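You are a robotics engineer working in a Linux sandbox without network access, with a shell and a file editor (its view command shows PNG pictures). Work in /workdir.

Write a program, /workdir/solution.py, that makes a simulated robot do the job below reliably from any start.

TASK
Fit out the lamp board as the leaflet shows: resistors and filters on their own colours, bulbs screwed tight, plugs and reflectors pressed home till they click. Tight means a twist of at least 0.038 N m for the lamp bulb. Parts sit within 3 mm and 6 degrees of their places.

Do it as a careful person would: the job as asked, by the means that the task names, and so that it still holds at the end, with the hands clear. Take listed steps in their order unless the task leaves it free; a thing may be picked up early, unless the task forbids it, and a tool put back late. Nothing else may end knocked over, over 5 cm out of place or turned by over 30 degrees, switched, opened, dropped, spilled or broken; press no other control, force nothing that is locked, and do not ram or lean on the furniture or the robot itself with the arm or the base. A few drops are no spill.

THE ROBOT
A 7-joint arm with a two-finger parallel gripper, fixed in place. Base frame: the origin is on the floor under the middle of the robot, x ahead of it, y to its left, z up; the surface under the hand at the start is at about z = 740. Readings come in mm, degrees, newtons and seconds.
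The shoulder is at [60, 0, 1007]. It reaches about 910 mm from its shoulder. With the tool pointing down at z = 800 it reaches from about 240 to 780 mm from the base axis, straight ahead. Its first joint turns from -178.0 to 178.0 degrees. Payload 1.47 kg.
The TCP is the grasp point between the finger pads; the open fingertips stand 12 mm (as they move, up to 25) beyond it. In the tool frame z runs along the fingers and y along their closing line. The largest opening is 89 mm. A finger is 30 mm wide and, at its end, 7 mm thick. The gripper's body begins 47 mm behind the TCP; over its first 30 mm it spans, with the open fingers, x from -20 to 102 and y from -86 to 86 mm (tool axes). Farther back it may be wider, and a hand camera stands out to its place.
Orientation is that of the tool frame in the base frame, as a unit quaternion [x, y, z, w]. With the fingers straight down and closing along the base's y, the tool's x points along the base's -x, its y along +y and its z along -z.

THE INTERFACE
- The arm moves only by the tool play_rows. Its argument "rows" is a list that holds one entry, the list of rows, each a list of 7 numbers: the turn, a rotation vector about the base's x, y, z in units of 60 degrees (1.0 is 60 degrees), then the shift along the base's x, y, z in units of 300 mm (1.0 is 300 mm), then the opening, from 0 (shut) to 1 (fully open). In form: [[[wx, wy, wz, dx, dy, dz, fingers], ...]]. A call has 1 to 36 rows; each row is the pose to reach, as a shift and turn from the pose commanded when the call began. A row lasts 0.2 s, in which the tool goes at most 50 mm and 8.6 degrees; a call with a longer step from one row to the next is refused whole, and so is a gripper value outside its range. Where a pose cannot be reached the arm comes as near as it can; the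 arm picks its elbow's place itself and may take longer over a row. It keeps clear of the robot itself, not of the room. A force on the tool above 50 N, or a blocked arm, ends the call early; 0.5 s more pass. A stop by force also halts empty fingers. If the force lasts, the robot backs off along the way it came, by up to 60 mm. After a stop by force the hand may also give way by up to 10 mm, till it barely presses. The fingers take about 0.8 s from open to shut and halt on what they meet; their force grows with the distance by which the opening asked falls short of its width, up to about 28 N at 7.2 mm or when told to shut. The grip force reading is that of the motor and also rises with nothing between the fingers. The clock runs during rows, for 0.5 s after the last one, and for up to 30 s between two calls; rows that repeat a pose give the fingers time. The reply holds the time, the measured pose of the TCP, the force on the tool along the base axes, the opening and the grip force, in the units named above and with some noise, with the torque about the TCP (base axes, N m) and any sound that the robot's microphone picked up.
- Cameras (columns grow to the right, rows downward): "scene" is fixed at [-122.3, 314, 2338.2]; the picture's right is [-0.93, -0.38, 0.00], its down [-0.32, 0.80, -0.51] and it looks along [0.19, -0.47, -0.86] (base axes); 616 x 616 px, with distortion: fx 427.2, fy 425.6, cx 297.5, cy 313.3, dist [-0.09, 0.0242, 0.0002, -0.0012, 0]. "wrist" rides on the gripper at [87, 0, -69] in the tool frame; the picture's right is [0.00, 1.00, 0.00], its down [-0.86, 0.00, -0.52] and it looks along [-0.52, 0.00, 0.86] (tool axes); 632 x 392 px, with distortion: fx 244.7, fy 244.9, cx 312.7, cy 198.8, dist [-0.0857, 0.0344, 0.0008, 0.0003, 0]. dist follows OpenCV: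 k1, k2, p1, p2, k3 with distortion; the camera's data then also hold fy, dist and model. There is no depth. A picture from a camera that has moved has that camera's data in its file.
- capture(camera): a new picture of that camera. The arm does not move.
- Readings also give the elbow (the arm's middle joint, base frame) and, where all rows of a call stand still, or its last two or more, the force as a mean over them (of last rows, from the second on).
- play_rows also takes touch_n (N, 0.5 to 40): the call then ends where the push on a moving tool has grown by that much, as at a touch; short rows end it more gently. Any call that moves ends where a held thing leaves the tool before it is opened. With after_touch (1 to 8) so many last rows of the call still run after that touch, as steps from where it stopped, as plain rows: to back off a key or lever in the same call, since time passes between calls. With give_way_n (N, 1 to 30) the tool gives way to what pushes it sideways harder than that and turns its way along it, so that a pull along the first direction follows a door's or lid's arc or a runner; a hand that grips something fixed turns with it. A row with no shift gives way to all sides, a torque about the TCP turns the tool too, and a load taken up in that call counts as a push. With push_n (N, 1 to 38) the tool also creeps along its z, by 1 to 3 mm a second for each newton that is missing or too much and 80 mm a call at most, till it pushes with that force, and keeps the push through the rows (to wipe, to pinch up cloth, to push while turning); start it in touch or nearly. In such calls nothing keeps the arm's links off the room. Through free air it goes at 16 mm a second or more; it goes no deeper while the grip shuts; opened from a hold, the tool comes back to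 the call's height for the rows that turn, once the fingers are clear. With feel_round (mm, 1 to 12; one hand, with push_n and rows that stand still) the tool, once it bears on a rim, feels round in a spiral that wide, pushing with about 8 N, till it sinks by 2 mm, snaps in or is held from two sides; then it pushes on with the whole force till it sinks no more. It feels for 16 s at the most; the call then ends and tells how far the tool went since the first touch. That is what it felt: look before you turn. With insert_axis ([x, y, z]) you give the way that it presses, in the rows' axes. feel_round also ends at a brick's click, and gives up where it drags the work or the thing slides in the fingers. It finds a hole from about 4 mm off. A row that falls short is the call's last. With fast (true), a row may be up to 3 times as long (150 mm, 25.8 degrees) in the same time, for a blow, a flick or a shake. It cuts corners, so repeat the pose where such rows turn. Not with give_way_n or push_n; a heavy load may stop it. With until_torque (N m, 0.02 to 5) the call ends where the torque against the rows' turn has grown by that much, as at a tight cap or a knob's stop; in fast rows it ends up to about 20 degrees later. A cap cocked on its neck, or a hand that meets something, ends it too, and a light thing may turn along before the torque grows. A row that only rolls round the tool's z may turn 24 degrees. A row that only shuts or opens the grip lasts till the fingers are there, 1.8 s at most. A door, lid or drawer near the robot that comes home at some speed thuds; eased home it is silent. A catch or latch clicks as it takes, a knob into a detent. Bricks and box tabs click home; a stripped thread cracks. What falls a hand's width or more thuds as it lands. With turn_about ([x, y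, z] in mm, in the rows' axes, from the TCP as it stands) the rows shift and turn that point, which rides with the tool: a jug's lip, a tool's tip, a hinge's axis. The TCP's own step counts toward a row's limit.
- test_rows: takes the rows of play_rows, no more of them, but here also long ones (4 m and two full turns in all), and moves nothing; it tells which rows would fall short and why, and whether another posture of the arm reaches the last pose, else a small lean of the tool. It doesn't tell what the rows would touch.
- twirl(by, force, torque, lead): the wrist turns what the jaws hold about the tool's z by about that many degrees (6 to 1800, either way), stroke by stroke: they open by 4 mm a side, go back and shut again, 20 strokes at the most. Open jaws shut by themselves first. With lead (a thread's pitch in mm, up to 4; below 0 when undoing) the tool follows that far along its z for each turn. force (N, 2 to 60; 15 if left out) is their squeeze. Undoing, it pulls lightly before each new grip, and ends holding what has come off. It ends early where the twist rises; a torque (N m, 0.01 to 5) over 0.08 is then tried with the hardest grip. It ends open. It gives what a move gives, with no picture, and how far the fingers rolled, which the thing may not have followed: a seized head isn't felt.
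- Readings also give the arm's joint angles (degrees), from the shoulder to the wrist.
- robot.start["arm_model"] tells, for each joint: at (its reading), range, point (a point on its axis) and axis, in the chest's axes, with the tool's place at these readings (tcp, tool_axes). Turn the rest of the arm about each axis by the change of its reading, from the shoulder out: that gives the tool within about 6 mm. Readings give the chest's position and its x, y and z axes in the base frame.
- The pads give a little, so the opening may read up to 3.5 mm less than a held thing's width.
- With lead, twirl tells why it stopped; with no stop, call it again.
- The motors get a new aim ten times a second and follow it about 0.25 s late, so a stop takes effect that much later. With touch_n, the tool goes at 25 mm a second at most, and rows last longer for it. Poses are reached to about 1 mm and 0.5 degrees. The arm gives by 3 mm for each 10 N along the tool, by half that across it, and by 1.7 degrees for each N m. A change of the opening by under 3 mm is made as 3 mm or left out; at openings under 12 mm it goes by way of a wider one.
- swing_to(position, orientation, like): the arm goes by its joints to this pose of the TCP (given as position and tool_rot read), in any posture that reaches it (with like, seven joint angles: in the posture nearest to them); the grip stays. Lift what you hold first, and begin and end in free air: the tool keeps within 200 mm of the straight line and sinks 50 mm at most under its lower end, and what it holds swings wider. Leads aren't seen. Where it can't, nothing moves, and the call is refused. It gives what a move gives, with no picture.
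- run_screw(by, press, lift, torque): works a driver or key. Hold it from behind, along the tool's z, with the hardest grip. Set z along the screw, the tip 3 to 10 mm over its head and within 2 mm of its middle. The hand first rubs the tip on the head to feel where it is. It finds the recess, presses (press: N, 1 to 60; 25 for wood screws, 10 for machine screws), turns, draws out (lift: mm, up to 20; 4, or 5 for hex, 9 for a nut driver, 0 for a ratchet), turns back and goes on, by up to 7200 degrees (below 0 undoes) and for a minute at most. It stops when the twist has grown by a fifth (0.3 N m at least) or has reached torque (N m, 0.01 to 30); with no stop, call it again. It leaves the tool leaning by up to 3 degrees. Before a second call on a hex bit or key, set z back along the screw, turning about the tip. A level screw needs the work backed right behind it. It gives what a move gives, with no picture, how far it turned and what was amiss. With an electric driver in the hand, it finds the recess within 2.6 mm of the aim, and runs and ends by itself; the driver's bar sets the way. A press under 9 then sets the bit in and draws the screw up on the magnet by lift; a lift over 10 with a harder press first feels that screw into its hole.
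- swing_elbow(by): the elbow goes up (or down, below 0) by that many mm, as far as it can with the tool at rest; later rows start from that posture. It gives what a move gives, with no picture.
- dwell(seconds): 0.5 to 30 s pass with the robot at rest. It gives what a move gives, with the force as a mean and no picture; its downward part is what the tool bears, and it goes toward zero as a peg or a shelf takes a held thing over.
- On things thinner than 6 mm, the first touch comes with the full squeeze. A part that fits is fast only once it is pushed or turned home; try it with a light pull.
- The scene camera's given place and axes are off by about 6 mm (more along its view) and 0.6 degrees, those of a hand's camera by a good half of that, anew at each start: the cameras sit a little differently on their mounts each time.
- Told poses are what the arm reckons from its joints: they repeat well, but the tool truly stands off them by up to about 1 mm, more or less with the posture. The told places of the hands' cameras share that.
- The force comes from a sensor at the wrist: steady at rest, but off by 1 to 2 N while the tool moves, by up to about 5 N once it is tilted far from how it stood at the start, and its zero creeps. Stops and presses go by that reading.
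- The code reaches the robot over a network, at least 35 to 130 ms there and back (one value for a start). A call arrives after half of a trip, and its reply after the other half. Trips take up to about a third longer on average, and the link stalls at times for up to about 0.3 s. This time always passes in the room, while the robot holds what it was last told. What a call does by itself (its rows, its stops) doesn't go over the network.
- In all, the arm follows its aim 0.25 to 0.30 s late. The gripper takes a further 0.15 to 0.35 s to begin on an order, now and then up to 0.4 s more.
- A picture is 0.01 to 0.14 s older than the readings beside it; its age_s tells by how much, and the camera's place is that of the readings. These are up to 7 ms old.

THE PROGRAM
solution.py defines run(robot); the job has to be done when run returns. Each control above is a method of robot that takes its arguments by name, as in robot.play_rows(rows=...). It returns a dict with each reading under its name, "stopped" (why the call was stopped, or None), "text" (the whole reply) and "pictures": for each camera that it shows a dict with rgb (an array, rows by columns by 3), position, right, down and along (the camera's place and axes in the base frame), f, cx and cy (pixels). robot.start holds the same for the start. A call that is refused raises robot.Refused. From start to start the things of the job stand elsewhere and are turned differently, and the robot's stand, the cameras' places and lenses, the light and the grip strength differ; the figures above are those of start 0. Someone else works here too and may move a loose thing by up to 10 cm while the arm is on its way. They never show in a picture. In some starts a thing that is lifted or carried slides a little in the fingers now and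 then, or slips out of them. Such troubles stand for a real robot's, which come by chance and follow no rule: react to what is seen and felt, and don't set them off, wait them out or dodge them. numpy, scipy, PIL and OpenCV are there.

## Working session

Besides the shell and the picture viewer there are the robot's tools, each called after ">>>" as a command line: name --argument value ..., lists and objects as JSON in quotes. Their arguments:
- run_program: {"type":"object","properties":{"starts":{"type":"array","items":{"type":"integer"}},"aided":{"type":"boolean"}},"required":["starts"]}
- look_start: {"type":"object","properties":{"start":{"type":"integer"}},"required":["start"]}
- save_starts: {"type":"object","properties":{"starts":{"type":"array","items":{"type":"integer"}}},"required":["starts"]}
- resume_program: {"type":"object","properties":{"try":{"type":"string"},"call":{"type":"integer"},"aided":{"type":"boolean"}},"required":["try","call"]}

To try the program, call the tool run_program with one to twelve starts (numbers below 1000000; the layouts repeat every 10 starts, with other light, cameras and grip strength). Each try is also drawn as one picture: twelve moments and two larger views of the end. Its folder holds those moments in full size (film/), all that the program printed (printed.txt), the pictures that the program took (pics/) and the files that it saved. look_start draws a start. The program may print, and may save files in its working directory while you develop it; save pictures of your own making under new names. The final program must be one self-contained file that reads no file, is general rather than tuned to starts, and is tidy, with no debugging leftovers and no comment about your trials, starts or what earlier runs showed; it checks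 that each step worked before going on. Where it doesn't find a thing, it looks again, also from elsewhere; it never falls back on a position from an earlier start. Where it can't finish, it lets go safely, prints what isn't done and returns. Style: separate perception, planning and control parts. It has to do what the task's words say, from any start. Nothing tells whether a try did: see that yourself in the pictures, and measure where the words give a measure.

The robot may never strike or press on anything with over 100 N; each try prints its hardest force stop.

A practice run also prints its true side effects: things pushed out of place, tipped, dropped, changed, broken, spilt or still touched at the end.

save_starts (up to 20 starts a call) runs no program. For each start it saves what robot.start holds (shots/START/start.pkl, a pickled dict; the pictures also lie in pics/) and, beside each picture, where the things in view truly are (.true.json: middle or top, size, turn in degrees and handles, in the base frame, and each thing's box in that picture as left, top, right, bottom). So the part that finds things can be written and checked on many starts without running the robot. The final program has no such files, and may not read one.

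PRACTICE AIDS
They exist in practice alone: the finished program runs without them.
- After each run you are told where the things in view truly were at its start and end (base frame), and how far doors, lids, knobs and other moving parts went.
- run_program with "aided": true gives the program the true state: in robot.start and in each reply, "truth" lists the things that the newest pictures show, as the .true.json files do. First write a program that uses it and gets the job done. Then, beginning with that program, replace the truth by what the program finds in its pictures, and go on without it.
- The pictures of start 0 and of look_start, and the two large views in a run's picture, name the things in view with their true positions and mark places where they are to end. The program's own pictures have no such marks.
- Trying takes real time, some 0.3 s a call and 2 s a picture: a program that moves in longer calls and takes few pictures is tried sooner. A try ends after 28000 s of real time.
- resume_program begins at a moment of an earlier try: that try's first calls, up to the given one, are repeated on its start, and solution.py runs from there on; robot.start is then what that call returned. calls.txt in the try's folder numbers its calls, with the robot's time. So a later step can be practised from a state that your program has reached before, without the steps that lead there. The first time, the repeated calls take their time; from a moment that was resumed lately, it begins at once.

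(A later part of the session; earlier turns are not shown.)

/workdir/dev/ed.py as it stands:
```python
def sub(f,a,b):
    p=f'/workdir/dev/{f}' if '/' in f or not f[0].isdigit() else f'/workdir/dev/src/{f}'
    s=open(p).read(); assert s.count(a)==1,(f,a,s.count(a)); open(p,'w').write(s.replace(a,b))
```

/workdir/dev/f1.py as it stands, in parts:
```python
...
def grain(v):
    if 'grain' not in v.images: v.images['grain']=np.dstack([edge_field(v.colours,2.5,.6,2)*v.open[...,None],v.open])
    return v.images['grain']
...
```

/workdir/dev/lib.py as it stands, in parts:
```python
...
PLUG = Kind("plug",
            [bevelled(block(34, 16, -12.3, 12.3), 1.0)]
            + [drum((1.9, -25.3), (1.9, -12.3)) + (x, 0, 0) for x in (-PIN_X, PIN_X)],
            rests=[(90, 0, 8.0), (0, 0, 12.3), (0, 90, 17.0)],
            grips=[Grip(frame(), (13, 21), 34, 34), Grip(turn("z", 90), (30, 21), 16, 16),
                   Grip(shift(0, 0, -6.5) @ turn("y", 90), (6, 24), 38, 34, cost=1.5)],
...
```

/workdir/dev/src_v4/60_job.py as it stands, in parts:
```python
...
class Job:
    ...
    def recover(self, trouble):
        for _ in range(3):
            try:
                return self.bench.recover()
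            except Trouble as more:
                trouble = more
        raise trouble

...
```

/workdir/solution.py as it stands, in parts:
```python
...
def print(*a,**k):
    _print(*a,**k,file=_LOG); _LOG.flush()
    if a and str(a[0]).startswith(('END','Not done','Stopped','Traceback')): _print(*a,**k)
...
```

```bash
cd /workdir/dev; cat src/00_head.py src/10_kit.py
```

```text
"""Fit out the lamp board in the leaflet's order: bulbs, reflectors, filters, resistors, links.

Parts of this file:
  geometry    frames, and the sizes of the kit and of the hand
  perception  finds the board, the racks, the parts and the clutter in wrist pictures
  planning    arm kinematics, collision checks, grasps and paths
  control     moves, guarded descents, presses
  job         the steps, each with its check and its way to recover

Lengths are in mm, angles in degrees, forces in N. A pose is a 4 x 4 matrix.
"""
import itertools
from collections import Counter
from contextlib import suppress
from dataclasses import dataclass, field
from functools import cached_property, lru_cache

import cv2
import numpy as np
from scipy.spatial import ConvexHull
from scipy.spatial.transform import Rotation


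# ======================================================================================
# Geometry
# ======================================================================================

UP = np.array([0.0, 0.0, 1.0])


def frame(position=(0, 0, 0), rotation=None):
    pose = np.eye(4)
    pose[:3, 3] = position
    if rotation is not None:
        pose[:3, :3] = rotation
    return pose


def shift(x, y, z):
    return frame((x, y, z))


def turn(axis, angle):
    """A turn about the x, y or z axis, as a pose."""
    i, j = {"x": (1, 2), "y": (2, 0), "z": (0, 1)}[axis]
    c, s = np.cos(np.radians(angle)), np.sin(np.radians(angle))
    pose = np.eye(4)
    pose[i, i], pose[i, j], pose[j, i], pose[j, j] = c, -s, s, c
    return pose


def twist(step):
    """The pose of a shift (first three numbers) and a rotation vector (last three)."""
    return frame(step[:3], cv2.Rodrigues(np.radians(np.asarray(step[3:], float)))[0])


def inverse(pose):
    return frame(-pose[:3, :3].T @ pose[:3, 3], pose[:3, :3].T)


def apply(pose, points):
    return np.asarray(points, float) @ pose[:3, :3].T + pose[:3, 3]


def moved(pose, offset):
    """The pose shifted along the base axes."""
    return frame(offset) @ pose


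def unit(vectors):
    vectors = np.asarray(vectors, float)
    return vectors / np.maximum(np.linalg.norm(vectors, axis=-1, keepdims=True), 1e-9)


def heading(vector):
    return float(np.degrees(np.arctan2(vector[1], vector[0])))


def wrap(angle):
    return (angle + 180.0) % 360.0 - 180.0


def turn_between(a, b):
    """The rotation vector, in base axes, that takes pose a's orientation to pose b's."""
    return Rotation.from_matrix(b[:3, :3] @ a[:3, :3].T).as_rotvec(degrees=True)


def distance(a, b):
    return float(np.linalg.norm(a[:3, 3] - b[:3, 3]))


def between(a, b, count):
    """Evenly spaced poses on the straight way from a (left out) to b."""
    offset, rotation = b[:3, 3] - a[:3, 3], np.radians(turn_between(a, b))
    return [frame(a[:3, 3] + offset * k / count,
                  cv2.Rodrigues(rotation * k / count)[0] @ a[:3, :3])
            for k in range(1, count + 1)]


def hand_turn(yaw, lean=0.0):
    """The hand pointing down with its camera towards yaw; a positive lean raises the camera."""
    return turn("z", yaw) @ turn("y", -lean) @ turn("x", 180)


def box_corners(low, high):
    return np.array(list(itertools.product(*zip(low, high))), float)


def finger_reach(gap):
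    """How far the fingertips stand beyond the TCP at this opening."""
    return float(np.interp(gap, [0, 8, 16, 24, 34, 40, 50, 70, 89],
                           [24.4, 25.0, 25.2, 25.2, 24.6, 24.2, 23.0, 18.7, 12.1]))



# ======================================================================================
# Geometry: the kit and the hand
# ======================================================================================

def block(length, width, low, high):
    return box_corners((-length / 2, -width / 2, low), (length / 2, width / 2, high))


def bevelled(corners, bevel):
    """A box about the origin with its edges broken."""
    return np.vstack([corners - bevel * np.sign(corners) * (1 - axis) for axis in np.eye(3)])


def drum(*sections):
    """The corners of a round body on the z axis, from (radius, height) pairs."""
    return np.vstack([circle(radius, 20) + height * UP for radius, height in sections])


def circle(radius, count):
    angles = np.linspace(0, 2 * np.pi, count, endpoint=False)
    return radius * np.c_[np.cos(angles), np.sin(angles), np.zeros(count)]


def ring_marks(centre, radius, count):
    """Marks are rows of a point on a line and the direction across that line."""
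    return np.hstack([centre + circle(radius, count), circle(1, count)])


def line_marks(xs, ys, across):
    return np.array([[x, y, 0, *across, 0] for x in xs for y in ys], float)


def strokes(points, along, normals, least_facing):
    """Strokes are rows of a point, the way that the grain runs there, the surface's normal,
    and how far that has to face an eye for the point to show."""
    columns = np.broadcast_arrays(points, unit(along), unit(normals))
    return np.hstack(columns + (np.full((len(points), 1), least_facing),)).astype(np.float32)


def hoop(radius, height, end=0, count=22):
    """Strokes round the z axis: on a round body's side, or on its upper (1) or lower (-1) end."""
    outwards = circle(1, count)
    return strokes(radius * outwards + height * UP, np.cross(UP, outwards),
                   end * UP if end else outwards, 0.12 if end else -0.2)


def staves(lower, upper, rows, count):
    """Strokes along a round body's side, between two (radius, height) pairs."""
    outwards, (wider, higher) = circle(1, count), np.subtract(upper, lower)
    return np.vstack([strokes(radius * outwards + height * UP, wider * outwards + higher * UP,
                              higher * outwards - wider * UP, -0.3)
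                      for radius, height in np.linspace(lower, upper, 2 * rows + 1)[1::2]])


def panel(half_sizes, axis, side):
    """Strokes round one face of a box."""
    spans, rows = np.diag(half_sizes), []
    for along, across in itertools.permutations(np.delete(spans, axis, 0)):
        line = np.linspace(-along, along, 2 * int(along.sum() / 3.5) + 3)[1::2]
        rows += [strokes(side * spans[axis] + edge * across + line, along, side * spans[axis], 0.1)
                 for edge in (-1, 1)]
    return np.vstack(rows)


def skin(piece, spacing):
    """Points along the edges, and across the faces, of a convex piece."""
    edges = {tuple(sorted(edge)) for face in ConvexHull(piece).simplices
             for edge in itertools.combinations(face, 2)}
    lines = [np.linspace(piece[a], piece[b], int(np.linalg.norm(piece[a] - piece[b]) / spacing) + 2)
             for a, b in edges]
    points = np.vstack([piece] + lines)
    return points[np.unique(np.round(points / spacing), axis=0, return_index=True)[1]]


@dataclass(frozen=True, eq=False)
class Grip:
    """A way to hold a part."""

    place: np.ndarray       # a frame in the part; the pads close along its x
    face: tuple             # the size along its y and z of what they bear on
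    width: float
    least: float            # the width once the part has given way to the pads
    cost: float = 0.0

    @property
    def patch(self):
        """Points on the section half-way between the pads."""
        steps = np.linspace(-0.5, 0.5, 7)
        return np.array([(0, y * self.face[0], z * self.face[1]) for y in steps for z in steps])


@dataclass(frozen=True, eq=False)
class Kind:
    """A kind of thing, made of convex pieces: first its body, then what sticks out of it."""

    name: str
    pieces: list
    rests: list = ()            # (turn about x, turn about y, height) of the ways it can lie
    grips: list = ()
    marks: np.ndarray = None    # lines on it that contrast with their ground
    grain: list = ()            # strokes along its edges and its shading
    foot: list = ()             # strokes that only its lower end shows
    round: bool = False

    @property
    def body(self):
        return self.pieces[0]

    @cached_property
    def corners(self):
        return np.vstack(self.pieces)

    @cached_property
    def surface(self):
        return np.vstack([skin(piece, 7.0) for piece in self.pieces])

    @cached_property
    def boxes(self):
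        """The middles and the half sizes of the boxes round the pieces."""
        return (np.array([(piece.max(0) + piece.min(0)) / 2 for piece in self.pieces]),
                np.array([np.ptp(piece, axis=0) / 2 for piece in self.pieces]))


LANES = (-75.0, 0.0, 75.0)                      # board x of the three circuits
LAMP_Y, RESISTOR_Y, LINK_Y = 56.0, -18.0, -66.0
RING_RADIUS, HOLDER_HEIGHT, PIN_X = 25.75, 12.0, 9.5
RACK_SEATS = [(x, y) for x in (-60.0, 0.0, 60.0) for y in (-45.0, 45.0)]

# The frames of the board and of the racks lie in the middle of their tops.
BOARD = Kind(
    "board",
    [block(240, 200, -32, 0)] + [drum((11, 0), (11, HOLDER_HEIGHT)) + (x, LAMP_Y, 0) for x in LANES],
    marks=np.vstack(
        [ring_marks((x, LAMP_Y, 0), RING_RADIUS, 12) for x in LANES]
        + [line_marks(LANES, (22, 14, 6, -38, -45, -85), (1, 0))]
        + [line_marks((x - 13, x + 13), (-6, -17, -29), (1, 0)) for x in LANES]
        + [line_marks((-92, -60, -45, -30, -15, 15, 30, 45, 60, 92), (-92, 92), (0, 1))]))
PLUG_RACK = Kind(
    "plug rack", [block(180, 190, -22, 0)],
    marks=np.vstack([line_marks([x], (y - PIN_X, y + PIN_X), across)
                     for x, y in RACK_SEATS for across in ((1, 0), (0, 1))]))
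BULB_RACK = Kind("bulb rack", [block(220, 240, -19, 0)])
# The leaflet leans back along x from its foot; it is modelled as a flight of steps.
LEAFLET = Kind("leaflet", [box_corners((x, -225, 0), (195, 225, 22.5 + 2 * x)) for x in range(0, 122, 11)])

# A part's frame lies in the middle of its body; its z points up once it is fitted.
PLUG = Kind("plug",
            [bevelled(block(34, 16, -12.3, 12.3), 1.0)]
            + [drum((1.9, -25.3), (1.9, -12.3)) + (x, 0, 0) for x in (-PIN_X, PIN_X)],
            rests=[(90, 0, 8.0), (0, 0, 12.3), (0, 90, 17.0)],
            grips=[Grip(frame(), (13, 21), 34, 34), Grip(turn("z", 90), (30, 21), 16, 16),
                   Grip(shift(0, 0, -6.5) @ turn("y", 90), (6, 24), 38, 34, cost=1.5)],
            grain=[panel((16.7, 7.7, 12), axis, side) for axis in range(3) for side in (-1, 1)]
            + [panel((13, 1.3, 12.3), 2, 1)])
BULB = Kind("bulb",
            [drum((8, -14.1), (8, 7.5), (6.3, 11.5), (3, 14.1)), drum((4.8, -24.1), (4.8, -14.1))],
            rests=[(90, 0, 8.0), (0, 0, 14.1)], round=True,
            grips=[Grip(shift(0, 0, -3.3), (5, 21), 16, 16),
                   Grip(shift(0, 0, -5) @ turn("y", 90), (7, 7), 38, 16, cost=1.5)],
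            grain=[staves((8, -14), (8, 7.5), 4, 12), staves((7.6, 9), (2, 14.6), 1, 12), hoop(8, -14, count=14),
                   staves((4.8, -24), (4.8, -14), 2, 8), hoop(4.3, -24, count=8)])
FILTER = Kind("filter", [drum((21.5, -6.8), (22, 4), (18.5, 7.5)), drum((17, -13.5), (17, -6.8))],
              rests=[(0, 0, 13.5)], round=True,
              grips=[Grip(shift(0, 0, -2), (12, 12), 44, 44),
                     Grip(shift(0, 0, -3) @ turn("y", 90), (24, 24), 21, 21, cost=3.0)],
              grain=[staves((22, -6.8), (22, 4), 1, 20), hoop(22, 5), hoop(22, 5, 1), hoop(22, -6.5),
                     hoop(22, -6.5, -1), hoop(16.7, -13.5, -1)],
              foot=[hoop(16.5, -13.5, -1), hoop(17.2, -7, -1)])
REFLECTOR = Kind("reflector", [drum((22, -26), (22, 26))], rests=[(0, 0, 26.0)], round=True,
                 grips=[Grip(shift(0, 0, 15), (12, 22), 44, 44), Grip(frame(), (12, 22), 44, 44, cost=2.0),
                        Grip(shift(0, 0, -15), (12, 22), 44, 44, cost=3.0),
                        Grip(turn("y", 90), (30, 30), 52, 52, cost=3.0)],
                 marks=ring_marks((0, 0, 26), 21, 24),
                 grain=[staves((22, -26), (22, 26), 4, 18), hoop(21.5, 26), hoop(21.5, 26, 1), hoop(19.3, 26, 1),
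                        hoop(21.5, -26), hoop(21.5, -26, -1), hoop(11, -26, -1)],
                 foot=[hoop(11, -26, -1)])

COLOURS = ("red", "green", "blue")


def is_printed(points):
    """Which points of the board's top, in its frame, are on or close by its lines and holders."""
    x, y = np.abs(points[..., :1] - LANES).min(-1), points[..., 1]
    radius = np.hypot(x, y - LAMP_Y)
    return ((radius < 15) | (np.abs(radius - RING_RADIUS) < 3.5) | (x < 3.5) | (np.abs(np.abs(y) - 92) < 3)
            | (np.abs(x - 13) < 3.5) & (np.abs(y - RESISTOR_Y) < 18))


@dataclass(eq=False)
class Thing:
    kind: Kind
    colour: str
    pose: np.ndarray
    match: float = 1.0      # how well the pictures bear out the pose, 0 to 1

    def __str__(self):
        return f"{self.colour} {self.kind.name}"

    @property
    def position(self):
        return self.pose[:3, 3]

    @property
    def tilt(self):
        return float(np.degrees(np.arccos(np.clip(self.pose[2, 2], -1, 1))))

    @property
    def is_askew(self):
        """Whether it lies in another way than its kind does on a level top."""
        if self.kind is REFLECTOR:
            return self.tilt > 8
        if self.kind is FILTER:
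            return 8 < self.tilt < 172
        slant = np.abs(self.pose[2, :3])
        return (max(slant[2], np.hypot(*slant[:2])) if self.kind.round else slant.max()) < 0.99

    def at(self, pose, match=1.0):
        return Thing(self.kind, self.colour, pose, match)


PAD_HALF_WIDTH = 15.0
CAMERA_MOUNT = frame((87, 0, -69), np.array([[0, 1, 0], [-0.856, 0, -0.517], [-0.517, 0, 0.856]]).T)


def finger_pieces(gap):
    """The two fingers with their knuckles, as convex pieces in the tool frame."""
    inner, tip, outer = gap / 2, finger_reach(gap), 55 + 0.36 * gap
    outlines = [
        (PAD_HALF_WIDTH, [(inner, tip), (inner + 7, tip), (inner + 7, tip - 39), (inner, tip - 39)]),
        (8, [(inner + 7, tip - 15), (inner + 13, tip - 19), (inner + 13, tip - 39), (inner + 7, tip - 39)]),
        (17, [(inner + 1, tip - 38), (inner + 18, tip - 38), (outer, -37), (outer, -60), (inner + 1, -60)]),
    ]
    return [np.array([(x, side * y, z) for x in (-half, half) for y, z in outline])
            for half, outline in outlines for side in (-1, 1)]


def hand_pieces(gap):
    """The whole hand: fingers, palm, camera and the body up to the wrist."""
    outer = 55 + 0.36 * gap
    return finger_pieces(gap) + [box_corners((-21, -outer, -85), (21, outer, -46)),
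                                 box_corners((20, -24, -115), (104, 24, -71)),
                                 drum((42, -72), (57, -86), (57, -260))]
```

```bash
cd /workdir/dev; cat src/24_find.py src/32_relief.py
```

```text
# ======================================================================================
# Perception: the board, the racks and the clutter
# ======================================================================================

class Grid:
    """Square cells over the part of the table that the arm can work on."""

    LOW, HIGH = np.array([150.0, -640.0]), np.array([990.0, 640.0])

    def __init__(self, cell):
        self.cell = cell
        self.shape = tuple(((self.HIGH - self.LOW) / cell).astype(int)[::-1])

    def points(self, height):
        rows, columns = np.indices(self.shape)
        return np.dstack([self.LOW + self.cell * np.dstack([columns, rows]), np.broadcast_to(height, self.shape)])

    def pixels(self, points):
        return (points[..., :2] - self.LOW) / self.cell


MAP, FINE_MAP = Grid(3.0), Grid(1.0)


def height_map(things):
    """The heights of the things' tops on the fine map."""
    heights = np.zeros(FINE_MAP.shape, np.float32)
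    pieces = [apply(thing.pose, piece) for thing in things for piece in thing.kind.pieces]
    for piece in sorted(pieces, key=lambda corners: corners[:, 2].max()):
        fill_hull(heights, FINE_MAP.pixels(piece), float(piece[:, 2].max()))
    return heights


def mosaic(views, name, points, things=()):
    """The mean of an image over the views that see each point; a lone view counts for less."""
    total, count = np.zeros(points.shape[:-1]), np.zeros(points.shape[:-1])
    for view in views:
        seen = view.sees_plainly(points, things)
        total[seen] += view.read(name, points[seen])
        count += seen
    return (total / (count + 0.3)).astype(np.float32)


def best_overlay(image, spots, weights, yaws):
    """The level pose at which the weighted spots cover the most of a mosaic."""
    half = int(np.linalg.norm(spots, axis=1).max() / MAP.cell) + 1
    best = (-np.inf, None)
    for yaw in yaws:
        kernel = np.zeros((2 * half + 1, 2 * half + 1), np.float32)
        cells = np.round(apply(turn("z", yaw), spots) / MAP.cell).astype(int) + half
        np.add.at(kernel, (cells[:, 1], cells[:, 0]), weights)
        _, score, _, cell = cv2.minMaxLoc(cv2.filter2D(image, -1, kernel, borderType=cv2.BORDER_CONSTANT))
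        if score > best[0]:
            best = (score, shift(*(MAP.LOW + MAP.cell * np.array(cell)), 0) @ turn("z", yaw))
    return best[1]


def find_board(views, table, others=()):
    top = table - BOARD.body[:, 2].min()
    ink = cv2.GaussianBlur(mosaic(views, "dark line", MAP.points(top)), (0, 0), 0.8)
    points, across = BOARD.marks[:, :3], BOARD.marks[:, 3:]
    pose = best_overlay(ink, np.vstack([points, points + 7 * across, points - 7 * across]),
                        np.repeat([1, -0.5, -0.5], len(points)), np.arange(0, 360, 3))
    return refine(views, Thing(BOARD, "white", moved(pose, top * UP)), others, reaches=(4.5, 4.5, 3.0))


def paper_white(views, board):
    """The colour that the board's blank paper has in the pictures."""
    blank = apply(board.pose, line_marks((-37, 37), range(-80, 20, 10), (1, 0))[:, :3])
    return np.median(np.vstack([sample(view.rgb, view.project(blank[view.sees(blank)])) for view in views]), 0)


def lane_colours(views, board):
    """The colour of each lane, read from the rings round the lamp holders."""
    rings = np.array([apply(board.pose, circle(RING_RADIUS, 24) + (x, LAMP_Y, 0)) for x in LANES])
    shares = {colour: mosaic(views, colour, rings).mean(1) for colour in COLOURS}
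    return max(itertools.permutations(COLOURS),
               key=lambda order: sum(shares[colour][lane] for lane, colour in enumerate(order)))


def find_rack(views, kind, table, others):
    top = table - kind.body[:, 2].min()
    points = MAP.points(top)
    wood = mosaic(views, "wood", points)
    for other in others:
        if other.kind in (BOARD, PLUG_RACK, BULB_RACK):
            wood[covers(other, points, 4.0)] = 0
    half = kind.body.max(0)
    spots = line_marks(np.arange(-141, 142, 3), np.arange(-141, 142, 3), (1, 0))[:, :3]
    outside = (np.abs(spots) - half)[:, :2].max(1)
    near = outside < 16
    pose = best_overlay(wood - 0.5, spots[near], np.where(outside[near] < 0, 1.0, -1.0), np.arange(0, 90, 3))
    fits = [refine(views, Thing(kind, "wood", moved(pose, top * UP) @ turn("z", yaw)), others,
                   reaches=(12, 8, 4, 3), find=outline_sightings) for yaw in (0, 90)]
    if kind.marks is not None:
        fits = [refine(views, fit, others) for fit in fits]
    return max(fits, key=lambda fit: fit.match)


def covers(thing, points, margin=0.0):
    """Which points lie over or under the body of a level thing."""
    local, body = apply(inverse(thing.pose), points)[..., :2], thing.kind.body[:, :2]
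    return np.all((local > body.min(0) - margin) & (local < body.max(0) + margin), axis=-1)


def find_racks(views, table, board):
    """The plug rack and the bulb rack."""
    pairs = []
    for kinds in itertools.permutations((PLUG_RACK, BULB_RACK)):
        first = find_rack(views, kinds[0], table, [board])
        pairs.append({rack.kind: rack for rack in (first, find_rack(views, kinds[1], table, [board, first]))})
    best = max(pairs, key=lambda pair: sum(rack.match for rack in pair.values()))
    return best[PLUG_RACK], best[BULB_RACK]


def find_leaflet(views, table, others):
    """The leaflet, from the straight line of its foot, which has print behind it."""
    lines = cv2.GaussianBlur(mosaic(views, "dark line", MAP.points(table), others), (0, 0), 0.7)
    spots = line_marks((0, -8, 40, 60, 80), np.arange(-208, 209, 4), (1, 0))[:, :3]
    weights = np.repeat([1, -1, 0.15, 0.15, 0.15], len(spots) // 5)
    pose = best_overlay(lines, spots, weights, np.arange(-45, 45.5, 1.0))
    return Thing(LEAFLET, "white", moved(pose, table * UP))


def clutter_votes(views, table, things):
    """A map that is positive where the views show something else than the bare table."""
    points = MAP.points(table)
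    return sum(view.sees(points, things) * np.where(view.read("foreign", points) > 0.5, 1, -2) for view in views)


# ======================================================================================
# Planning: room for the hand
# ======================================================================================

@lru_cache(maxsize=None)
def hand_skin(gap):
    """The pads, the rest of the fingers and the hand's body as points, each with its margin."""
    pieces = hand_pieces(gap)
    return [(np.vstack([skin(piece, spacing) for piece in group]), margin)
            for group, spacing, margin in ((pieces[:2], 3.0, 0), (pieces[2:6], 7.0, 2), (pieces[6:], 16.0, 7))]


def whole_skin(gap):
    return np.vstack([points for points, _ in hand_skin(gap)])


class Relief:
    """A height map of the table. What is clear of it can also go straight up and down there."""

    AMPLE = 6               # more room than this counts for no more
    WIDEST = 20

    def __init__(self, scene, *left_out):
        self.table = scene.table
        clutter = scene.clutter & (MAP.points(0)[..., 0] > 300)
        depth = MAP.cell * cv2.distanceTransform(clutter.astype(np.uint8), cv2.DIST_L2, 3)
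        heights = np.where(clutter, scene.table + 75 + 2 * np.minimum(depth, 60), 0).astype(np.float32)
        heights = cv2.resize(heights, FINE_MAP.shape[::-1], interpolation=cv2.INTER_NEAREST)
        self.unknown = cv2.dilate(heights, disc(8)) > 0
        self.layers = [np.maximum(heights, height_map(scene.others(*left_out) + [scene.leaflet]))]
        for room in range(self.WIDEST):
            self.layers.append(cv2.dilate(self.layers[-1], np.ones((3, 3)) if room % 3 == 1 else disc(1)) + 0.7)

    def locate(self, poses, points):
        """The cells under the points at each of the poses, and the points' heights."""
        placed = poses[:, :3, :3].astype(np.float32) @ points.T.astype(np.float32)
        placed += (poses[:, :3, 3] - (*FINE_MAP.LOW - 0.5, 0)).astype(np.float32)[..., None]
        rows, columns = (np.clip(placed[:, 1 - k].astype(np.int32), 0, FINE_MAP.shape[k] - 1) for k in (0, 1))
        return rows * FINE_MAP.shape[1] + columns, placed[:, 2]

    def lift(self, poses, points, room):
        """How far each pose has to rise for the points to have that much room."""
        cells, heights = self.locate(poses, points)
        return (np.maximum(self.layers[room].take(cells), self.table + room) - heights).max(1)

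    def room(self, poses, skins):
        """The room round skins at each of the poses, up to AMPLE; -1 where they collide."""
        room = np.full(len(poses), self.AMPLE)
        for points, margin in skins:
            free = np.flatnonzero(room >= 0)
            cells, heights = self.locate(poses[free], points)
            room[free[heights.min(1, initial=np.inf) < self.table + 1 + margin]] = -1
            for level in range(self.AMPLE, -1, -1):
                tight = np.flatnonzero(room[free] == level)
                room[free[tight]] -= np.any(self.layers[level + margin].take(cells[tight]) > heights[tight], axis=1)
        return room

    def overhangs(self, poses, gap):
        """At which poses the hand is over clutter, whose height is only a guess."""
        return self.unknown.take(self.locate(poses, hand_skin(gap)[-1][0])[0]).any(1)

    def clears_arm(self, joint_points):
        """For each posture, whether the forearm and the wrist stand clear."""
        spots = np.linspace(joint_points[:, 3], joint_points[:, 5], 5, axis=1)
        poses = np.tile(np.eye(4), (spots.size // 3, 1, 1))
        poses[:, :3, 3] = spots.reshape(-1, 3)
        underside = drum((0, -66), (35, -56), (62, -25))
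        return (self.lift(poses, underside, 8).reshape(len(spots), -1) < 0).all(1)
```

```bash
cd /workdir/dev; cat build.py; head -c 900 ../runs/025_start39/calls.txt; echo; grep -c . ../runs/025_start39/calls.txt; grep -E "^ *(78|725|906)\b" ../runs/025_start39/calls.txt | cut -c1-400; ls ../runs/025_start39 | grep -v pkl; ls ../runs/025_start39/pics | wc -l; df -h /workdir | tail -1
```

```text
import glob,sys
src=''.join(open(f).read() for f in sorted(glob.glob('/workdir/dev/src/*.py')))
extra=''.join(open(f).read() for f in sys.argv[1:])
open('/workdir/dev/lib.py','w').write(src)
open('/workdir/solution.py','w').write(src+extra)
1 3.5 s swing_to
2 3.6 s capture
3 5.4 s swing_to
4 5.5 s capture
5 7.2 s swing_to
6 7.4 s capture
7 8.9 s swing_to
8 9.1 s capture
9 10.5 s swing_to
10 10.6 s capture
11 12.2 s swing_to
12 12.3 s capture
13 24.0 s play_rows
14 28.7 s play_rows
15 31.6 s play_rows
16 32.4 s play_rows
17 34.2 s play_rows
18 36.4 s play_rows
19 40.5 s play_rows
20 40.6 s capture
21 46.1 s play_rows
22 46.3 s capture
23 52.2 s play_rows
24 54.9 s play_rows
25 55.0 s capture
26 56.5 s swing_elbow
27 60.4 s play_rows
28 60.5 s capture
29 73.5 s play_rows
30 75.5 s play_rows
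31 77.2 s swing_to
32 77.4 s capture
33 78.9 s swing_to
34 79.0 s capture
35 81.4 s swing_to
36 81.5 s capture
37 82.9 s swing_to
38 83.0 s capture
39 84.5 s swing_to
40 84.5 s capture
41 86.2 s swing_to
42 86.3 s capture
43 91.5 s play_rows
44 91.6 s capture
45 92.6 s swing_elbow
46 99.3 s play_rows
47 100.7 s play_rows
48 100.8 s capture
1142
78 207.8 s play_rows
725 1812.8 s play_rows
906 2183.2 s play_rows
calls.txt
film
film.png
log.txt
pics
printed.txt
solution.py
370
/dev/vda        252G  5.9G   76G   8% /
```

```bash
cd /workdir/dev; cat > /tmp/e4.py <<'EOF'
from ed import sub
sub('60_job.py','''        for _ in range(3):
            try:
                return self.bench.recover()
''','''        for _ in range(3):
            print("Recovering:", trouble)
            try:
                return self.bench.recover()
''')
sub('build.py',"extra=''","import re; src=re.sub(r'\\n{4,}','\\n\\n\\n',src); src=re.sub(r'(?<=[^\\n])\\n\\n(# ={20,}\\n# )',r'\\n\\n\\n\\1',src).rstrip()+'\\n'\nextra=''")
EOF
PYTHONPATH=. python /tmp/e4.py; python build.py; python lint.py; awk 'length>120' ../solution.py; python -m py_compile ../solution.py && wc -l ../solution.py; grep -nE "open\(['\"]|pickle|truth|print\(" ../solution.py; rm -rf src_v5; cp -r src src_v5; md5sum ../solution.py
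```

```text
2457 ../solution.py
2267:            print("Recovering:", trouble)
2454:        print("Stopped:", trouble)
2457:        print("Not done:", place.name)
7f9050e1dc04a01a319e67b279d408f5  ../solution.py
```

>>> run_program --starts '[40,41,42,43,44]'

```text
start 40: the program ran to its end; ended at 2580 s after 1176 calls; force stops 1, the hardest at 50 N; side effects: none; picture: runs/026_start40/film.png
truly, at the start (base frame, mm): lamp board middle [573.0, -95.0, 762.0], turned 8.0 degrees; red filter middle [620.0, 91.0, 769.0], turned -90.0 degrees; green filter middle [620.0, 235.0, 769.0], turned -90.0 degrees; blue filter middle [620.0, 163.0, 769.0], turned -90.0 degrees; link plug middle [555.0, -287.0, 768.0], turned -90.0 degrees; red resistor plug middle [716.0, -408.0, 748.0], turned -94.0 degrees; lamp bulb middle [543.0, 326.0, 748.0], turned 48.0 degrees; reflector tube middle [705.0, 235.0, 785.0], turned -90.0 degrees; link plug middle [486.0, -290.0, 748.0], turned 86.0 degrees; green resistor plug middle [713.0, -369.0, 748.0], turned -104.0 degrees; lamp bulb middle [487.0, 242.0, 748.0], turned -133.0 degrees; reflector tube middle [705.0, 163.0, 785.0], turned -90.0 degrees; link plug middle [555.0, -407.0, 768.0], turned -90.0 degrees; blue resistor plug middle [482.0, -397.0, 748.0], turned -170.0 degrees; lamp bulb middle [574.0, 38.0, 748.0], turned -24.0 degrees; reflector tube middle [705.0, 91.0, 785.0], turned -90.0 degrees
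truly, at the end (base frame, mm): lamp board middle [573.0, -96.0, 762.0], turned 9.0 degrees; red filter middle [490.0, -52.0, 828.0], turned -128.0 degrees; green filter middle [565.0, -41.0, 828.0], turned 111.0 degrees; blue filter middle [639.0, -29.0, 828.0], turned 112.0 degrees; link plug middle [582.0, -161.0, 777.0], turned -171.0 degrees; red resistor plug middle [501.0, -125.0, 777.0], turned -171.0 degrees; reflector tube middle [638.0, -29.0, 798.0], turned 160.0 degrees; link plug middle [657.0, -150.0, 777.0], turned -171.0 degrees; green resistor plug middle [575.0, -114.0, 777.0], turned 9.0 degrees; reflector tube middle [564.0, -41.0, 798.0], turned -66.0 degrees; link plug middle [508.0, -172.0, 777.0], turned -171.0 degrees; blue resistor plug middle [649.0, -103.0, 777.0], turned -171.0 degrees; reflector tube middle [490.0, -52.0, 798.0], turned -20.0 degrees; bulb rack middle [625.0, 163.0, 749.0], turned -90.0 degrees; lamp board leaflet middle [881.0, -216.0, 873.0], turned -84.0 degrees; plug rack middle [600.0, -347.0, 751.0], turned -90.0 degrees

start 41: the program ran to its end; ended at 2356 s after 1074 calls; force stops 1, the hardest at 50 N; side effects: none; picture: runs/026_start41/film.png
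truly, at the start (base frame, mm): lamp board middle [589.0, -57.0, 762.0], turned -89.0 degrees; red filter middle [620.0, 141.0, 769.0], turned -90.0 degrees; green filter middle [620.0, 285.0, 769.0], turned -90.0 degrees; blue filter middle [620.0, 213.0, 769.0], turned -90.0 degrees; link plug middle [482.0, -285.0, 748.0], turned -99.0 degrees; red resistor plug middle [713.0, -329.0, 748.0], turned -118.0 degrees; lamp bulb middle [496.0, 366.0, 748.0], turned 149.0 degrees; reflector tube middle [705.0, 285.0, 785.0], turned -90.0 degrees; link plug middle [480.0, -222.0, 748.0], turned 120.0 degrees; green resistor plug middle [730.0, -379.0, 748.0], turned 176.0 degrees; lamp bulb middle [623.0, 380.0, 748.0], turned 109.0 degrees; reflector tube middle [705.0, 213.0, 785.0], turned -90.0 degrees; link plug middle [619.0, -410.0, 748.0], turned -103.0 degrees; blue resistor plug middle [523.0, -406.0, 748.0], turned 173.0 degrees; lamp bulb middle [587.0, 94.0, 748.0], turned -2.0 degrees; reflector tube middle [705.0, 141.0, 785.0], turned -90.0 degrees
truly, at the end (base frame, mm): lamp board middle [589.0, -59.0, 762.0], turned -89.0 degrees; red filter middle [644.0, 17.0, 828.0], turned -30.0 degrees; green filter middle [645.0, -59.0, 828.0], turned -29.0 degrees; blue filter middle [646.0, -134.0, 828.0], turned 58.0 degrees; link plug middle [523.0, -59.0, 777.0], turned 91.0 degrees; red resistor plug middle [570.0, 16.0, 777.0], turned 91.0 degrees; reflector tube middle [645.0, -58.0, 798.0], turned -14.0 degrees; link plug middle [522.0, 16.0, 777.0], turned 91.0 degrees; green resistor plug middle [571.0, -59.0, 777.0], turned -89.0 degrees; reflector tube middle [646.0, -133.0, 798.0], turned -6.0 degrees; link plug middle [524.0, -134.0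, 777.0], turned -89.0 degrees; blue resistor plug middle [572.0, -134.0, 777.0], turned -89.0 degrees; reflector tube middle [644.0, 17.0, 798.0], turned -165.0 degrees; lamp board leaflet middle [872.0, 58.0, 873.0], turned -86.0 degrees; plug rack middle [600.0, -297.0, 751.0], turned -90.0 degrees; bulb rack middle [625.0, 213.0, 749.0], turned -90.0 degrees
Recovering: the white reflector has moved

start 42: the program ran to its end; ended at 2137 s after 956 calls; force stops 1, the hardest at 50 N; side effects: none; picture: runs/026_start42/film.png
truly, at the start (base frame, mm): lamp board middle [575.0, 44.0, 762.0], turned -85.0 degrees; red filter middle [620.0, 241.0, 769.0], turned -90.0 degrees; green filter middle [620.0, 385.0, 769.0], turned -90.0 degrees; blue filter middle [620.0, 313.0, 769.0], turned -90.0 degrees; link plug middle [529.0, -310.0, 748.0], turned -170.0 degrees; red resistor plug middle [645.0, -197.0, 768.0], turned -90.0 degrees; lamp bulb middle [492.0, 438.0, 748.0], turned -172.0 degrees; reflector tube middle [705.0, 385.0, 785.0], turned -90.0 degrees; link plug middle [555.0, -197.0, 768.0], turned -90.0 degrees; green resistor plug middle [722.0, -185.0, 748.0], turned -10.0 degrees; lamp bulb middle [548.0, 460.0, 748.0], turned 73.0 degrees; reflector tube middle [705.0, 313.0, 785.0], turned -90.0 degrees; link plug middle [555.0, -257.0, 768.0], turned -90.0 degrees; blue resistor plug middle [585.0, -309.0, 748.0], turned 75.0 degrees; reflector tube middle [705.0, 241.0, 785.0], turned -90.0 degrees; bulb rack middle [625.0, 313.0, 749.0], turned -90.0 degrees
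truly, at the end (base frame, mm): lamp board middle [575.0, 43.0, 762.0], turned -85.0 degrees; red filter middle [624.0, 124.0, 828.0], turned -145.0 degrees; green filter middle [631.0, 48.0, 828.0], turned 138.0 degrees; blue filter middle [638.0, -27.0, 828.0], turned 49.0 degrees; link plug middle [516.0, -37.0, 777.0], turned -85.0 degrees; red resistor plug middle [550.0, 116.0, 777.0], turned -85.0 degrees; reflector tube middle [638.0, -26.0, 798.0], turned 21.0 degrees; link plug middle [509.0, 37.0, 777.0], turned -85.0 degrees; green resistor plug middle [557.0, 42.0, 777.0], turned -85.0 degrees; reflector tube middle [624.0, 123.0, 798.0], turned 5.0 degrees; link plug middle [502.0, 112.0, 777.0], turned -85.0 degrees; blue resistor plug middle [564.0, -33.0, 777.0], turned -85.0 degrees; reflector tube middle [631.0, 49.0, 798.0], turned -131.0 degrees; lamp board leaflet middle [881.0, 65.0, 873.0], turned -91.0 degrees; plug rack middle [600.0, -197.0, 751.0], turned -90.0 degrees; bulb rack middle [625.0, 313.0, 749.0], turned -90.0 degrees

start 43: the program ran to its end; ended at 2326 s after 1080 calls; force stops 0; side effects: none; picture: runs/026_start43/film.png
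truly, at the start (base frame, mm): lamp board middle [604.0, 7.0, 762.0], turned -87.0 degrees; red filter middle [620.0, 191.0, 769.0], turned -90.0 degrees; green filter middle [620.0, 335.0, 769.0], turned -90.0 degrees; blue filter middle [620.0, 263.0, 769.0], turned -90.0 degrees; link plug middle [555.0, -187.0, 768.0], turned -90.0 degrees; red resistor plug middle [742.0, -255.0, 748.0], turned -84.0 degrees; lamp bulb middle [610.0, 422.0, 748.0], turned -143.0 degrees; reflector tube middle [705.0, 335.0, 785.0], turned -90.0 degrees; link plug middle [565.0, -399.0, 759.0], turned -85.0 degrees; green resistor plug middle [722.0, -294.0, 748.0], turned 170.0 degrees; lamp bulb middle [488.0, 324.0, 748.0], turned -128.0 degrees; reflector tube middle [705.0, 263.0, 785.0], turned -90.0 degrees; link plug middle [488.0, -226.0, 748.0], turned -87.0 degrees; blue resistor plug middle [645.0, -187.0, 768.0], turned -90.0 degrees; lamp bulb middle [779.0, 240.0, 748.0], turned -126.0 degrees; reflector tube middle [705.0, 191.0, 785.0], turned -90.0 degrees
truly, at the end (base frame, mm): lamp board middle [604.0, 6.0, 762.0], turned -88.0 degrees; red filter middle [656.0, 82.0, 828.0], turned 152.0 degrees; green filter middle [659.0, 8.0, 828.0], turned 61.0 degrees; blue filter middle [662.0, -67.0, 828.0], turned -45.0 degrees; link plug middle [537.0, 3.0, 777.0], turned -88.0 degrees; red resistor plug middle [582.0, 80.0, 777.0], turned 92.0 degrees; reflector tube middle [663.0, -67.0, 798.0], turned 92.0 degrees; link plug middle [541.0, -72.0, 777.0], turned 92.0 degrees; green resistor plug middle [585.0, 5.0, 777.0], turned -88.0 degrees; reflector tube middle [656.0, 83.0, 798.0], turned 33.0 degrees; link plug middle [534.0, 78.0, 777.0], turned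 92.0 degrees; blue resistor plug middle [589.0, -70.0, 777.0], turned -88.0 degrees; reflector tube middle [660.0, 8.0, 798.0], turned 4.0 degrees; lamp board leaflet middle [884.0, -87.0, 873.0], turned -91.0 degrees; plug rack middle [600.0, -247.0, 751.0], turned -90.0 degrees; bulb rack middle [625.0, 263.0, 749.0], turned -90.0 degrees
Recovering: the white reflector has moved
Recovering: the red filter has moved

start 44: the program ran to its end; ended at 2656 s after 1196 calls; force stops 0; side effects: none; picture: runs/026_start44/film.png
truly, at the start (base frame, mm): lamp board middle [655.0, 1.0, 762.0], turned 178.0 degrees; red filter middle [620.0, 191.0, 769.0], turned -90.0 degrees; green filter middle [620.0, 335.0, 769.0], turned -90.0 degrees; blue filter middle [620.0, 263.0, 769.0], turned -90.0 degrees; link plug middle [578.0, -358.0, 748.0], turned 9.0 degrees; red resistor plug middle [734.0, -286.0, 748.0], turned -107.0 degrees; lamp bulb middle [564.0, 411.0, 748.0], turned -18.0 degrees; reflector tube middle [705.0, 335.0, 785.0], turned -90.0 degrees; link plug middle [555.0, -247.0, 768.0], turned -90.0 degrees; green resistor plug middle [723.0, -204.0, 748.0], turned -10.0 degrees; lamp bulb middle [491.0, 286.0, 748.0], turned 68.0 degrees; reflector tube middle [705.0, 263.0, 785.0], turned -90.0 degrees; link plug middle [679.0, -357.0, 748.0], turned 166.0 degrees; blue resistor plug middle [667.0, -138.0, 748.0], turned 178.0 degrees; lamp bulb middle [540.0, 191.0, 768.0], turned -90.0 degrees; reflector tube middle [705.0, 191.0, 785.0], turned -90.0 degrees
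truly, at the end (base frame, mm): lamp board middle [655.0, 1.0, 762.0], turned 178.0 degrees; red filter middle [728.0, -57.0, 828.0], turned -34.0 degrees; green filter middle [653.0, -55.0, 828.0], turned 118.0 degrees; blue filter middle [578.0, -53.0, 828.0], turned -18.0 degrees; link plug middle [657.0, 67.0, 777.0], turned 178.0 degrees; red resistor plug middle [730.0, 16.0, 777.0], turned -2.0 degrees; reflector tube middle [578.0, -53.0, 798.0], turned 12.0 degrees; link plug middle [582.0, 69.0, 777.0], turned -2.0 degrees; green resistor plug middle [655.0, 19.0, 777.0], turned 178.0 degrees; reflector tube middle [653.0, -55.0, 798.0], turned 29.0 degrees; link plug middle [732.0, 64.0, 777.0], turned 178.0 degrees; blue resistor plug middle [580.0, 21.0, 777.0], turned -2.0 degrees; reflector tube middle [728.0, -58.0, 798.0], turned 120.0 degrees; bulb rack middle [625.0, 263.0, 749.0], turned -90.0 degrees; lamp board leaflet middle [915.0, 64.0, 873.0], turned -89.0 degrees; plug rack middle [600.0, -247.0, 751.0], turned -90.0 degrees
Recovering: the fingers shut beside the white bulb
```

```bash
cd /workdir
md5sum solution.py; ls runs/026_start40 runs/026_start40/film
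```

```text
7f9050e1dc04a01a319e67b279d408f5  solution.py
runs/026_start40:
calls.txt
film
film.png
pics
printed.txt
solution.py

runs/026_start40/film:
00_0s.png
01_60s.png
02_133s.png
03_190s.png
04_364s.png
05_594s.png
06_922s.png
07_1202s.png
08_1491s.png
09_1748s.png
10_2150s.png
11_2580s.png
```

>>> run_program --starts '[45,46,47,48,49]'

```text
start 45: the program ran to its end; ended at 2596 s after 1165 calls; force stops 2, the hardest at 50 N; side effects: none; picture: runs/027_start45/film.png
truly, at the start (base frame, mm): lamp board middle [642.0, -99.0, 762.0], turned 88.0 degrees; red filter middle [620.0, 91.0, 769.0], turned -90.0 degrees; green filter middle [620.0, 235.0, 769.0], turned -90.0 degrees; blue filter middle [620.0, 163.0, 769.0], turned -90.0 degrees; link plug middle [487.0, -279.0, 748.0], turned -79.0 degrees; red resistor plug middle [696.0, -441.0, 748.0], turned 124.0 degrees; lamp bulb middle [492.0, 267.0, 748.0], turned 48.0 degrees; reflector tube middle [705.0, 235.0, 785.0], turned -90.0 degrees; link plug middle [556.0, -318.0, 768.0], turned -102.0 degrees; green resistor plug middle [720.0, -318.0, 748.0], turned 88.0 degrees; lamp bulb middle [543.0, 290.0, 748.0], turned 178.0 degrees; reflector tube middle [705.0, 163.0, 785.0], turned -90.0 degrees; blue resistor plug middle [656.0, -278.0, 768.0], turned -102.0 degrees; reflector tube middle [705.0, 91.0, 785.0], turned -90.0 degrees; bulb rack middle [625.0, 163.0, 749.0], turned -90.0 degrees
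truly, at the end (base frame, mm): lamp board middle [642.0, -101.0, 762.0], turned 89.0 degrees; red filter middle [584.0, -175.0, 828.0], turned -123.0 degrees; green filter middle [586.0, -100.0, 828.0], turned 72.0 degrees; blue filter middle [588.0, -25.0, 828.0], turned 147.0 degrees; link plug middle [709.0, -28.0, 777.0], turned 89.0 degrees; red resistor plug middle [658.0, -176.0, 777.0], turned -91.0 degrees; reflector tube middle [586.0, -100.0, 798.0], turned 152.0 degrees; link plug middle [707.0, -103.0, 777.0], turned -91.0 degrees; green resistor plug middle [659.0, -101.0, 777.0], turned -91.0 degrees; reflector tube middle [584.0, -175.0, 798.0], turned -2.0 degrees; link plug middle [706.0, -178.0, 777.0], turned 89.0 degrees; blue resistor plug middle [661.0, -26.0, 777.0], turned -91.0 degrees; reflector tube middle [588.0, -25.0, 798.0], turned 119.0 degrees; lamp board leaflet middle [874.0, -136.0, 873.0], turned -87.0 degrees; bulb rack middle [625.0, 163.0, 749.0], turned -90.0 degrees; plug rack middle [600.0, -327.0, 751.0], turned -102.0 degrees
Recovering: the white reflector has moved

start 46: the program ran to its end; ended at 2217 s after 990 calls; force stops 1, the hardest at 50 N; side effects: none; picture: runs/027_start46/film.png
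truly, at the start (base frame, mm): lamp board middle [590.0, 12.0, 762.0], turned -87.0 degrees; red filter middle [620.0, 191.0, 769.0], turned -90.0 degrees; green filter middle [620.0, 335.0, 769.0], turned -90.0 degrees; blue filter middle [620.0, 263.0, 769.0], turned -90.0 degrees; link plug middle [628.0, -170.0, 768.0], turned 101.0 degrees; red resistor plug middle [730.0, -239.0, 748.0], turned 112.0 degrees; lamp bulb middle [565.0, 412.0, 748.0], turned 151.0 degrees; reflector tube middle [705.0, 335.0, 785.0], turned -90.0 degrees; link plug middle [558.0, -253.0, 768.0], turned -74.0 degrees; green resistor plug middle [661.0, -286.0, 768.0], turned -74.0 degrees; lamp bulb middle [464.0, 336.0, 748.0], turned -68.0 degrees; reflector tube middle [705.0, 263.0, 785.0], turned -90.0 degrees; link plug middle [510.0, -351.0, 748.0], turned 96.0 degrees; blue resistor plug middle [500.0, -304.0, 748.0], turned 107.0 degrees; lamp bulb middle [772.0, 186.0, 748.0], turned 74.0 degrees; reflector tube middle [705.0, 191.0, 785.0], turned -90.0 degrees
truly, at the end (base frame, mm): lamp board middle [590.0, 11.0, 762.0], turned -88.0 degrees; red filter middle [642.0, 88.0, 828.0], turned -74.0 degrees; green filter middle [645.0, 14.0, 828.0], turned -73.0 degrees; blue filter middle [649.0, -61.0, 828.0], turned -90.0 degrees; link plug middle [520.0, 84.0, 777.0], turned 92.0 degrees; red resistor plug middle [568.0, 86.0, 777.0], turned 92.0 degrees; reflector tube middle [649.0, -61.0, 798.0], turned 2.0 degrees; link plug middle [523.0, 9.0, 777.0], turned -88.0 degrees; green resistor plug middle [571.0, 11.0, 777.0], turned 92.0 degrees; reflector tube middle [642.0, 89.0, 798.0], turned -57.0 degrees; link plug middle [526.0, -66.0, 777.0], turned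 -88.0 degrees; blue resistor plug middle [575.0, -64.0, 777.0], turned -88.0 degrees; reflector tube middle [646.0, 14.0, 798.0], turned 31.0 degrees; lamp board leaflet middle [907.0, -44.0, 873.0], turned -91.0 degrees; bulb rack middle [625.0, 263.0, 749.0], turned -90.0 degrees; plug rack middle [602.0, -241.0, 751.0], turned -74.0 degrees
Recovering: the white reflector has moved
Recovering: the red plug has moved

start 47: the program ran to its end; ended at 2488 s after 1118 calls; force stops 3, the hardest at 50 N; side effects: none; picture: runs/027_start47/film.png
truly, at the start (base frame, mm): lamp board middle [639.0, -93.0, 762.0], turned -177.0 degrees; red filter middle [620.0, 91.0, 769.0], turned -90.0 degrees; green filter middle [620.0, 235.0, 769.0], turned -90.0 degrees; blue filter middle [620.0, 163.0, 769.0], turned -90.0 degrees; link plug middle [500.0, -458.0, 748.0], turned -116.0 degrees; red resistor plug middle [729.0, -352.0, 748.0], turned -66.0 degrees; lamp bulb middle [632.0, 283.0, 748.0], turned -174.0 degrees; reflector tube middle [705.0, 235.0, 785.0], turned -90.0 degrees; link plug middle [555.0, -347.0, 768.0], turned -90.0 degrees; green resistor plug middle [712.0, -400.0, 748.0], turned -95.0 degrees; lamp bulb middle [554.0, 288.0, 748.0], turned 1.0 degrees; reflector tube middle [705.0, 163.0, 785.0], turned -90.0 degrees; link plug middle [485.0, -386.0, 748.0], turned -96.0 degrees; blue resistor plug middle [722.0, -238.0, 748.0], turned -129.0 degrees; lamp bulb middle [787.0, 197.0, 748.0], turned 143.0 degrees; reflector tube middle [705.0, 91.0, 785.0], turned -90.0 degrees
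truly, at the end (base frame, mm): lamp board middle [640.0, -93.0, 762.0], turned -177.0 degrees; red filter middle [718.0, -144.0, 828.0], turned -44.0 degrees; green filter middle [643.0, -148.0, 828.0], turned -120.0 degrees; blue filter middle [569.0, -153.0, 828.0], turned 91.0 degrees; link plug middle [711.0, -22.0, 777.0], turned -177.0 degrees; red resistor plug middle [714.0, -70.0, 777.0], turned -177.0 degrees; reflector tube middle [568.0, -153.0, 798.0], turned 20.0 degrees; link plug middle [636.0, -27.0, 777.0], turned -177.0 degrees; green resistor plug middle [639.0, -75.0, 777.0], turned 3.0 degrees; reflector tube middle [643.0, -149.0, 798.0], turned -26.0 degrees; link plug middle [561.0, -31.0, 777.0], turned 3.0 degrees; blue resistor plug middle [564.0, -79.0, 777.0], turned -177.0 degrees; reflector tube middle [718.0, -145.0, 798.0], turned -12.0 degrees; lamp board leaflet middle [914.0, -101.0, 873.0], turned -89.0 degrees; plug rack middle [599.0, -344.0, 751.0], turned -90.0 degrees; bulb rack middle [625.0, 163.0, 749.0], turned -90.0 degrees

start 48: the program ran to its end; ended at 2309 s after 1071 calls; force stops 2, the hardest at 50 N; side effects: none; picture: runs/027_start48/film.png
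truly, at the start (base frame, mm): lamp board middle [609.0, -52.0, 762.0], turned -90.0 degrees; red filter middle [620.0, 141.0, 769.0], turned -90.0 degrees; green filter middle [620.0, 285.0, 769.0], turned -90.0 degrees; blue filter middle [620.0, 213.0, 769.0], turned -90.0 degrees; link plug middle [717.0, -197.0, 757.0], turned 94.0 degrees; red resistor plug middle [721.0, -345.0, 748.0], turned -169.0 degrees; lamp bulb middle [471.0, 221.0, 748.0], turned -84.0 degrees; reflector tube middle [705.0, 285.0, 785.0], turned -90.0 degrees; link plug middle [478.0, -216.0, 748.0], turned 124.0 degrees; green resistor plug middle [740.0, -263.0, 748.0], turned 29.0 degrees; lamp bulb middle [590.0, 382.0, 748.0], turned 19.0 degrees; reflector tube middle [705.0, 213.0, 785.0], turned -90.0 degrees; link plug middle [485.0, -310.0, 748.0], turned 93.0 degrees; blue resistor plug middle [645.0, -237.0, 768.0], turned -90.0 degrees; lamp bulb middle [528.0, 85.0, 748.0], turned 135.0 degrees; reflector tube middle [705.0, 141.0, 785.0], turned -90.0 degrees
truly, at the end (base frame, mm): lamp board middle [611.0, -53.0, 762.0], turned -90.0 degrees; red filter middle [667.0, 22.0, 828.0], turned 178.0 degrees; green filter middle [667.0, -54.0, 828.0], turned -63.0 degrees; blue filter middle [666.0, -128.0, 828.0], turned 116.0 degrees; link plug middle [544.0, 22.0, 777.0], turned 90.0 degrees; red resistor plug middle [592.0, 22.0, 777.0], turned 90.0 degrees; reflector tube middle [667.0, -53.0, 798.0], turned -38.0 degrees; link plug middle [544.0, -128.0, 777.0], turned -90.0 degrees; green resistor plug middle [593.0, -53.0, 777.0], turned -90.0 degrees; reflector tube middle [667.0, -128.0, 798.0], turned -16.0 degrees; link plug middle [544.0, -53.0,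 777.0], turned -90.0 degrees; blue resistor plug middle [593.0, -128.0, 777.0], turned -90.0 degrees; reflector tube middle [666.0, 22.0, 798.0], turned 120.0 degrees; lamp board leaflet middle [871.0, 81.0, 873.0], turned -92.0 degrees; plug rack middle [600.0, -297.0, 751.0], turned -90.0 degrees; bulb rack middle [625.0, 215.0, 749.0], turned -91.0 degrees
Recovering: the white reflector has moved

start 49: the program ran to its end; ended at 2679 s after 1161 calls; force stops 1, the hardest at 50 N; side effects: none; picture: runs/027_start49/film.png
truly, at the start (base frame, mm): lamp board middle [599.0, 2.0, 762.0], turned 95.0 degrees; red filter middle [620.0, 191.0, 769.0], turned -90.0 degrees; green filter middle [620.0, 335.0, 769.0], turned -90.0 degrees; blue filter middle [620.0, 263.0, 769.0], turned -90.0 degrees; link plug middle [539.0, -143.0, 754.0], turned 94.0 degrees; red resistor plug middle [740.0, -282.0, 748.0], turned 172.0 degrees; lamp bulb middle [477.0, 255.0, 748.0], turned 103.0 degrees; reflector tube middle [705.0, 335.0, 785.0], turned -90.0 degrees; link plug middle [555.0, -247.0, 768.0], turned -90.0 degrees; green resistor plug middle [619.0, -380.0, 748.0], turned 33.0 degrees; reflector tube middle [705.0, 263.0, 785.0], turned -90.0 degrees; link plug middle [482.0, -284.0, 748.0], turned 24.0 degrees; blue resistor plug middle [715.0, -175.0, 748.0], turned -6.0 degrees; reflector tube middle [705.0, 191.0, 785.0], turned -90.0 degrees; plug rack middle [600.0, -247.0, 751.0], turned -90.0 degrees
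truly, at the end (base frame, mm): lamp board middle [599.0, 1.0, 762.0], turned 95.0 degrees; red filter middle [550.0, -80.0, 828.0], turned 92.0 degrees; green filter middle [543.0, -5.0, 828.0], turned 4.0 degrees; blue filter middle [536.0, 70.0, 828.0], turned -101.0 degrees; link plug middle [657.0, 82.0, 777.0], turned -85.0 degrees; red resistor plug middle [624.0, -72.0, 777.0], turned -85.0 degrees; reflector tube middle [536.0, 70.0, 798.0], turned 24.0 degrees; link plug middle [664.0, 7.0, 777.0], turned -85.0 degrees; green resistor plug middle [617.0, 2.0, 777.0], turned -85.0 degrees; reflector tube middle [550.0, -79.0, 798.0], turned 117.0 degrees; link plug middle [672.0, -68.0, 777.0], turned -85.0 degrees; blue resistor plug middle [609.0, 77.0, 777.0], turned 95.0 degrees; reflector tube middle [543.0, -5.0, 798.0], turned -84.0 degrees; plug rack middle [600.0, -248.0, 751.0], turned -90.0 degrees; bulb rack middle [625.0, 263.0, 749.0], turned -90.0 degrees; lamp board leaflet middle [896.0, 100.0, 873.0], turned -92.0 degrees
Recovering: the white reflector has moved
Recovering: the white reflector has moved
```

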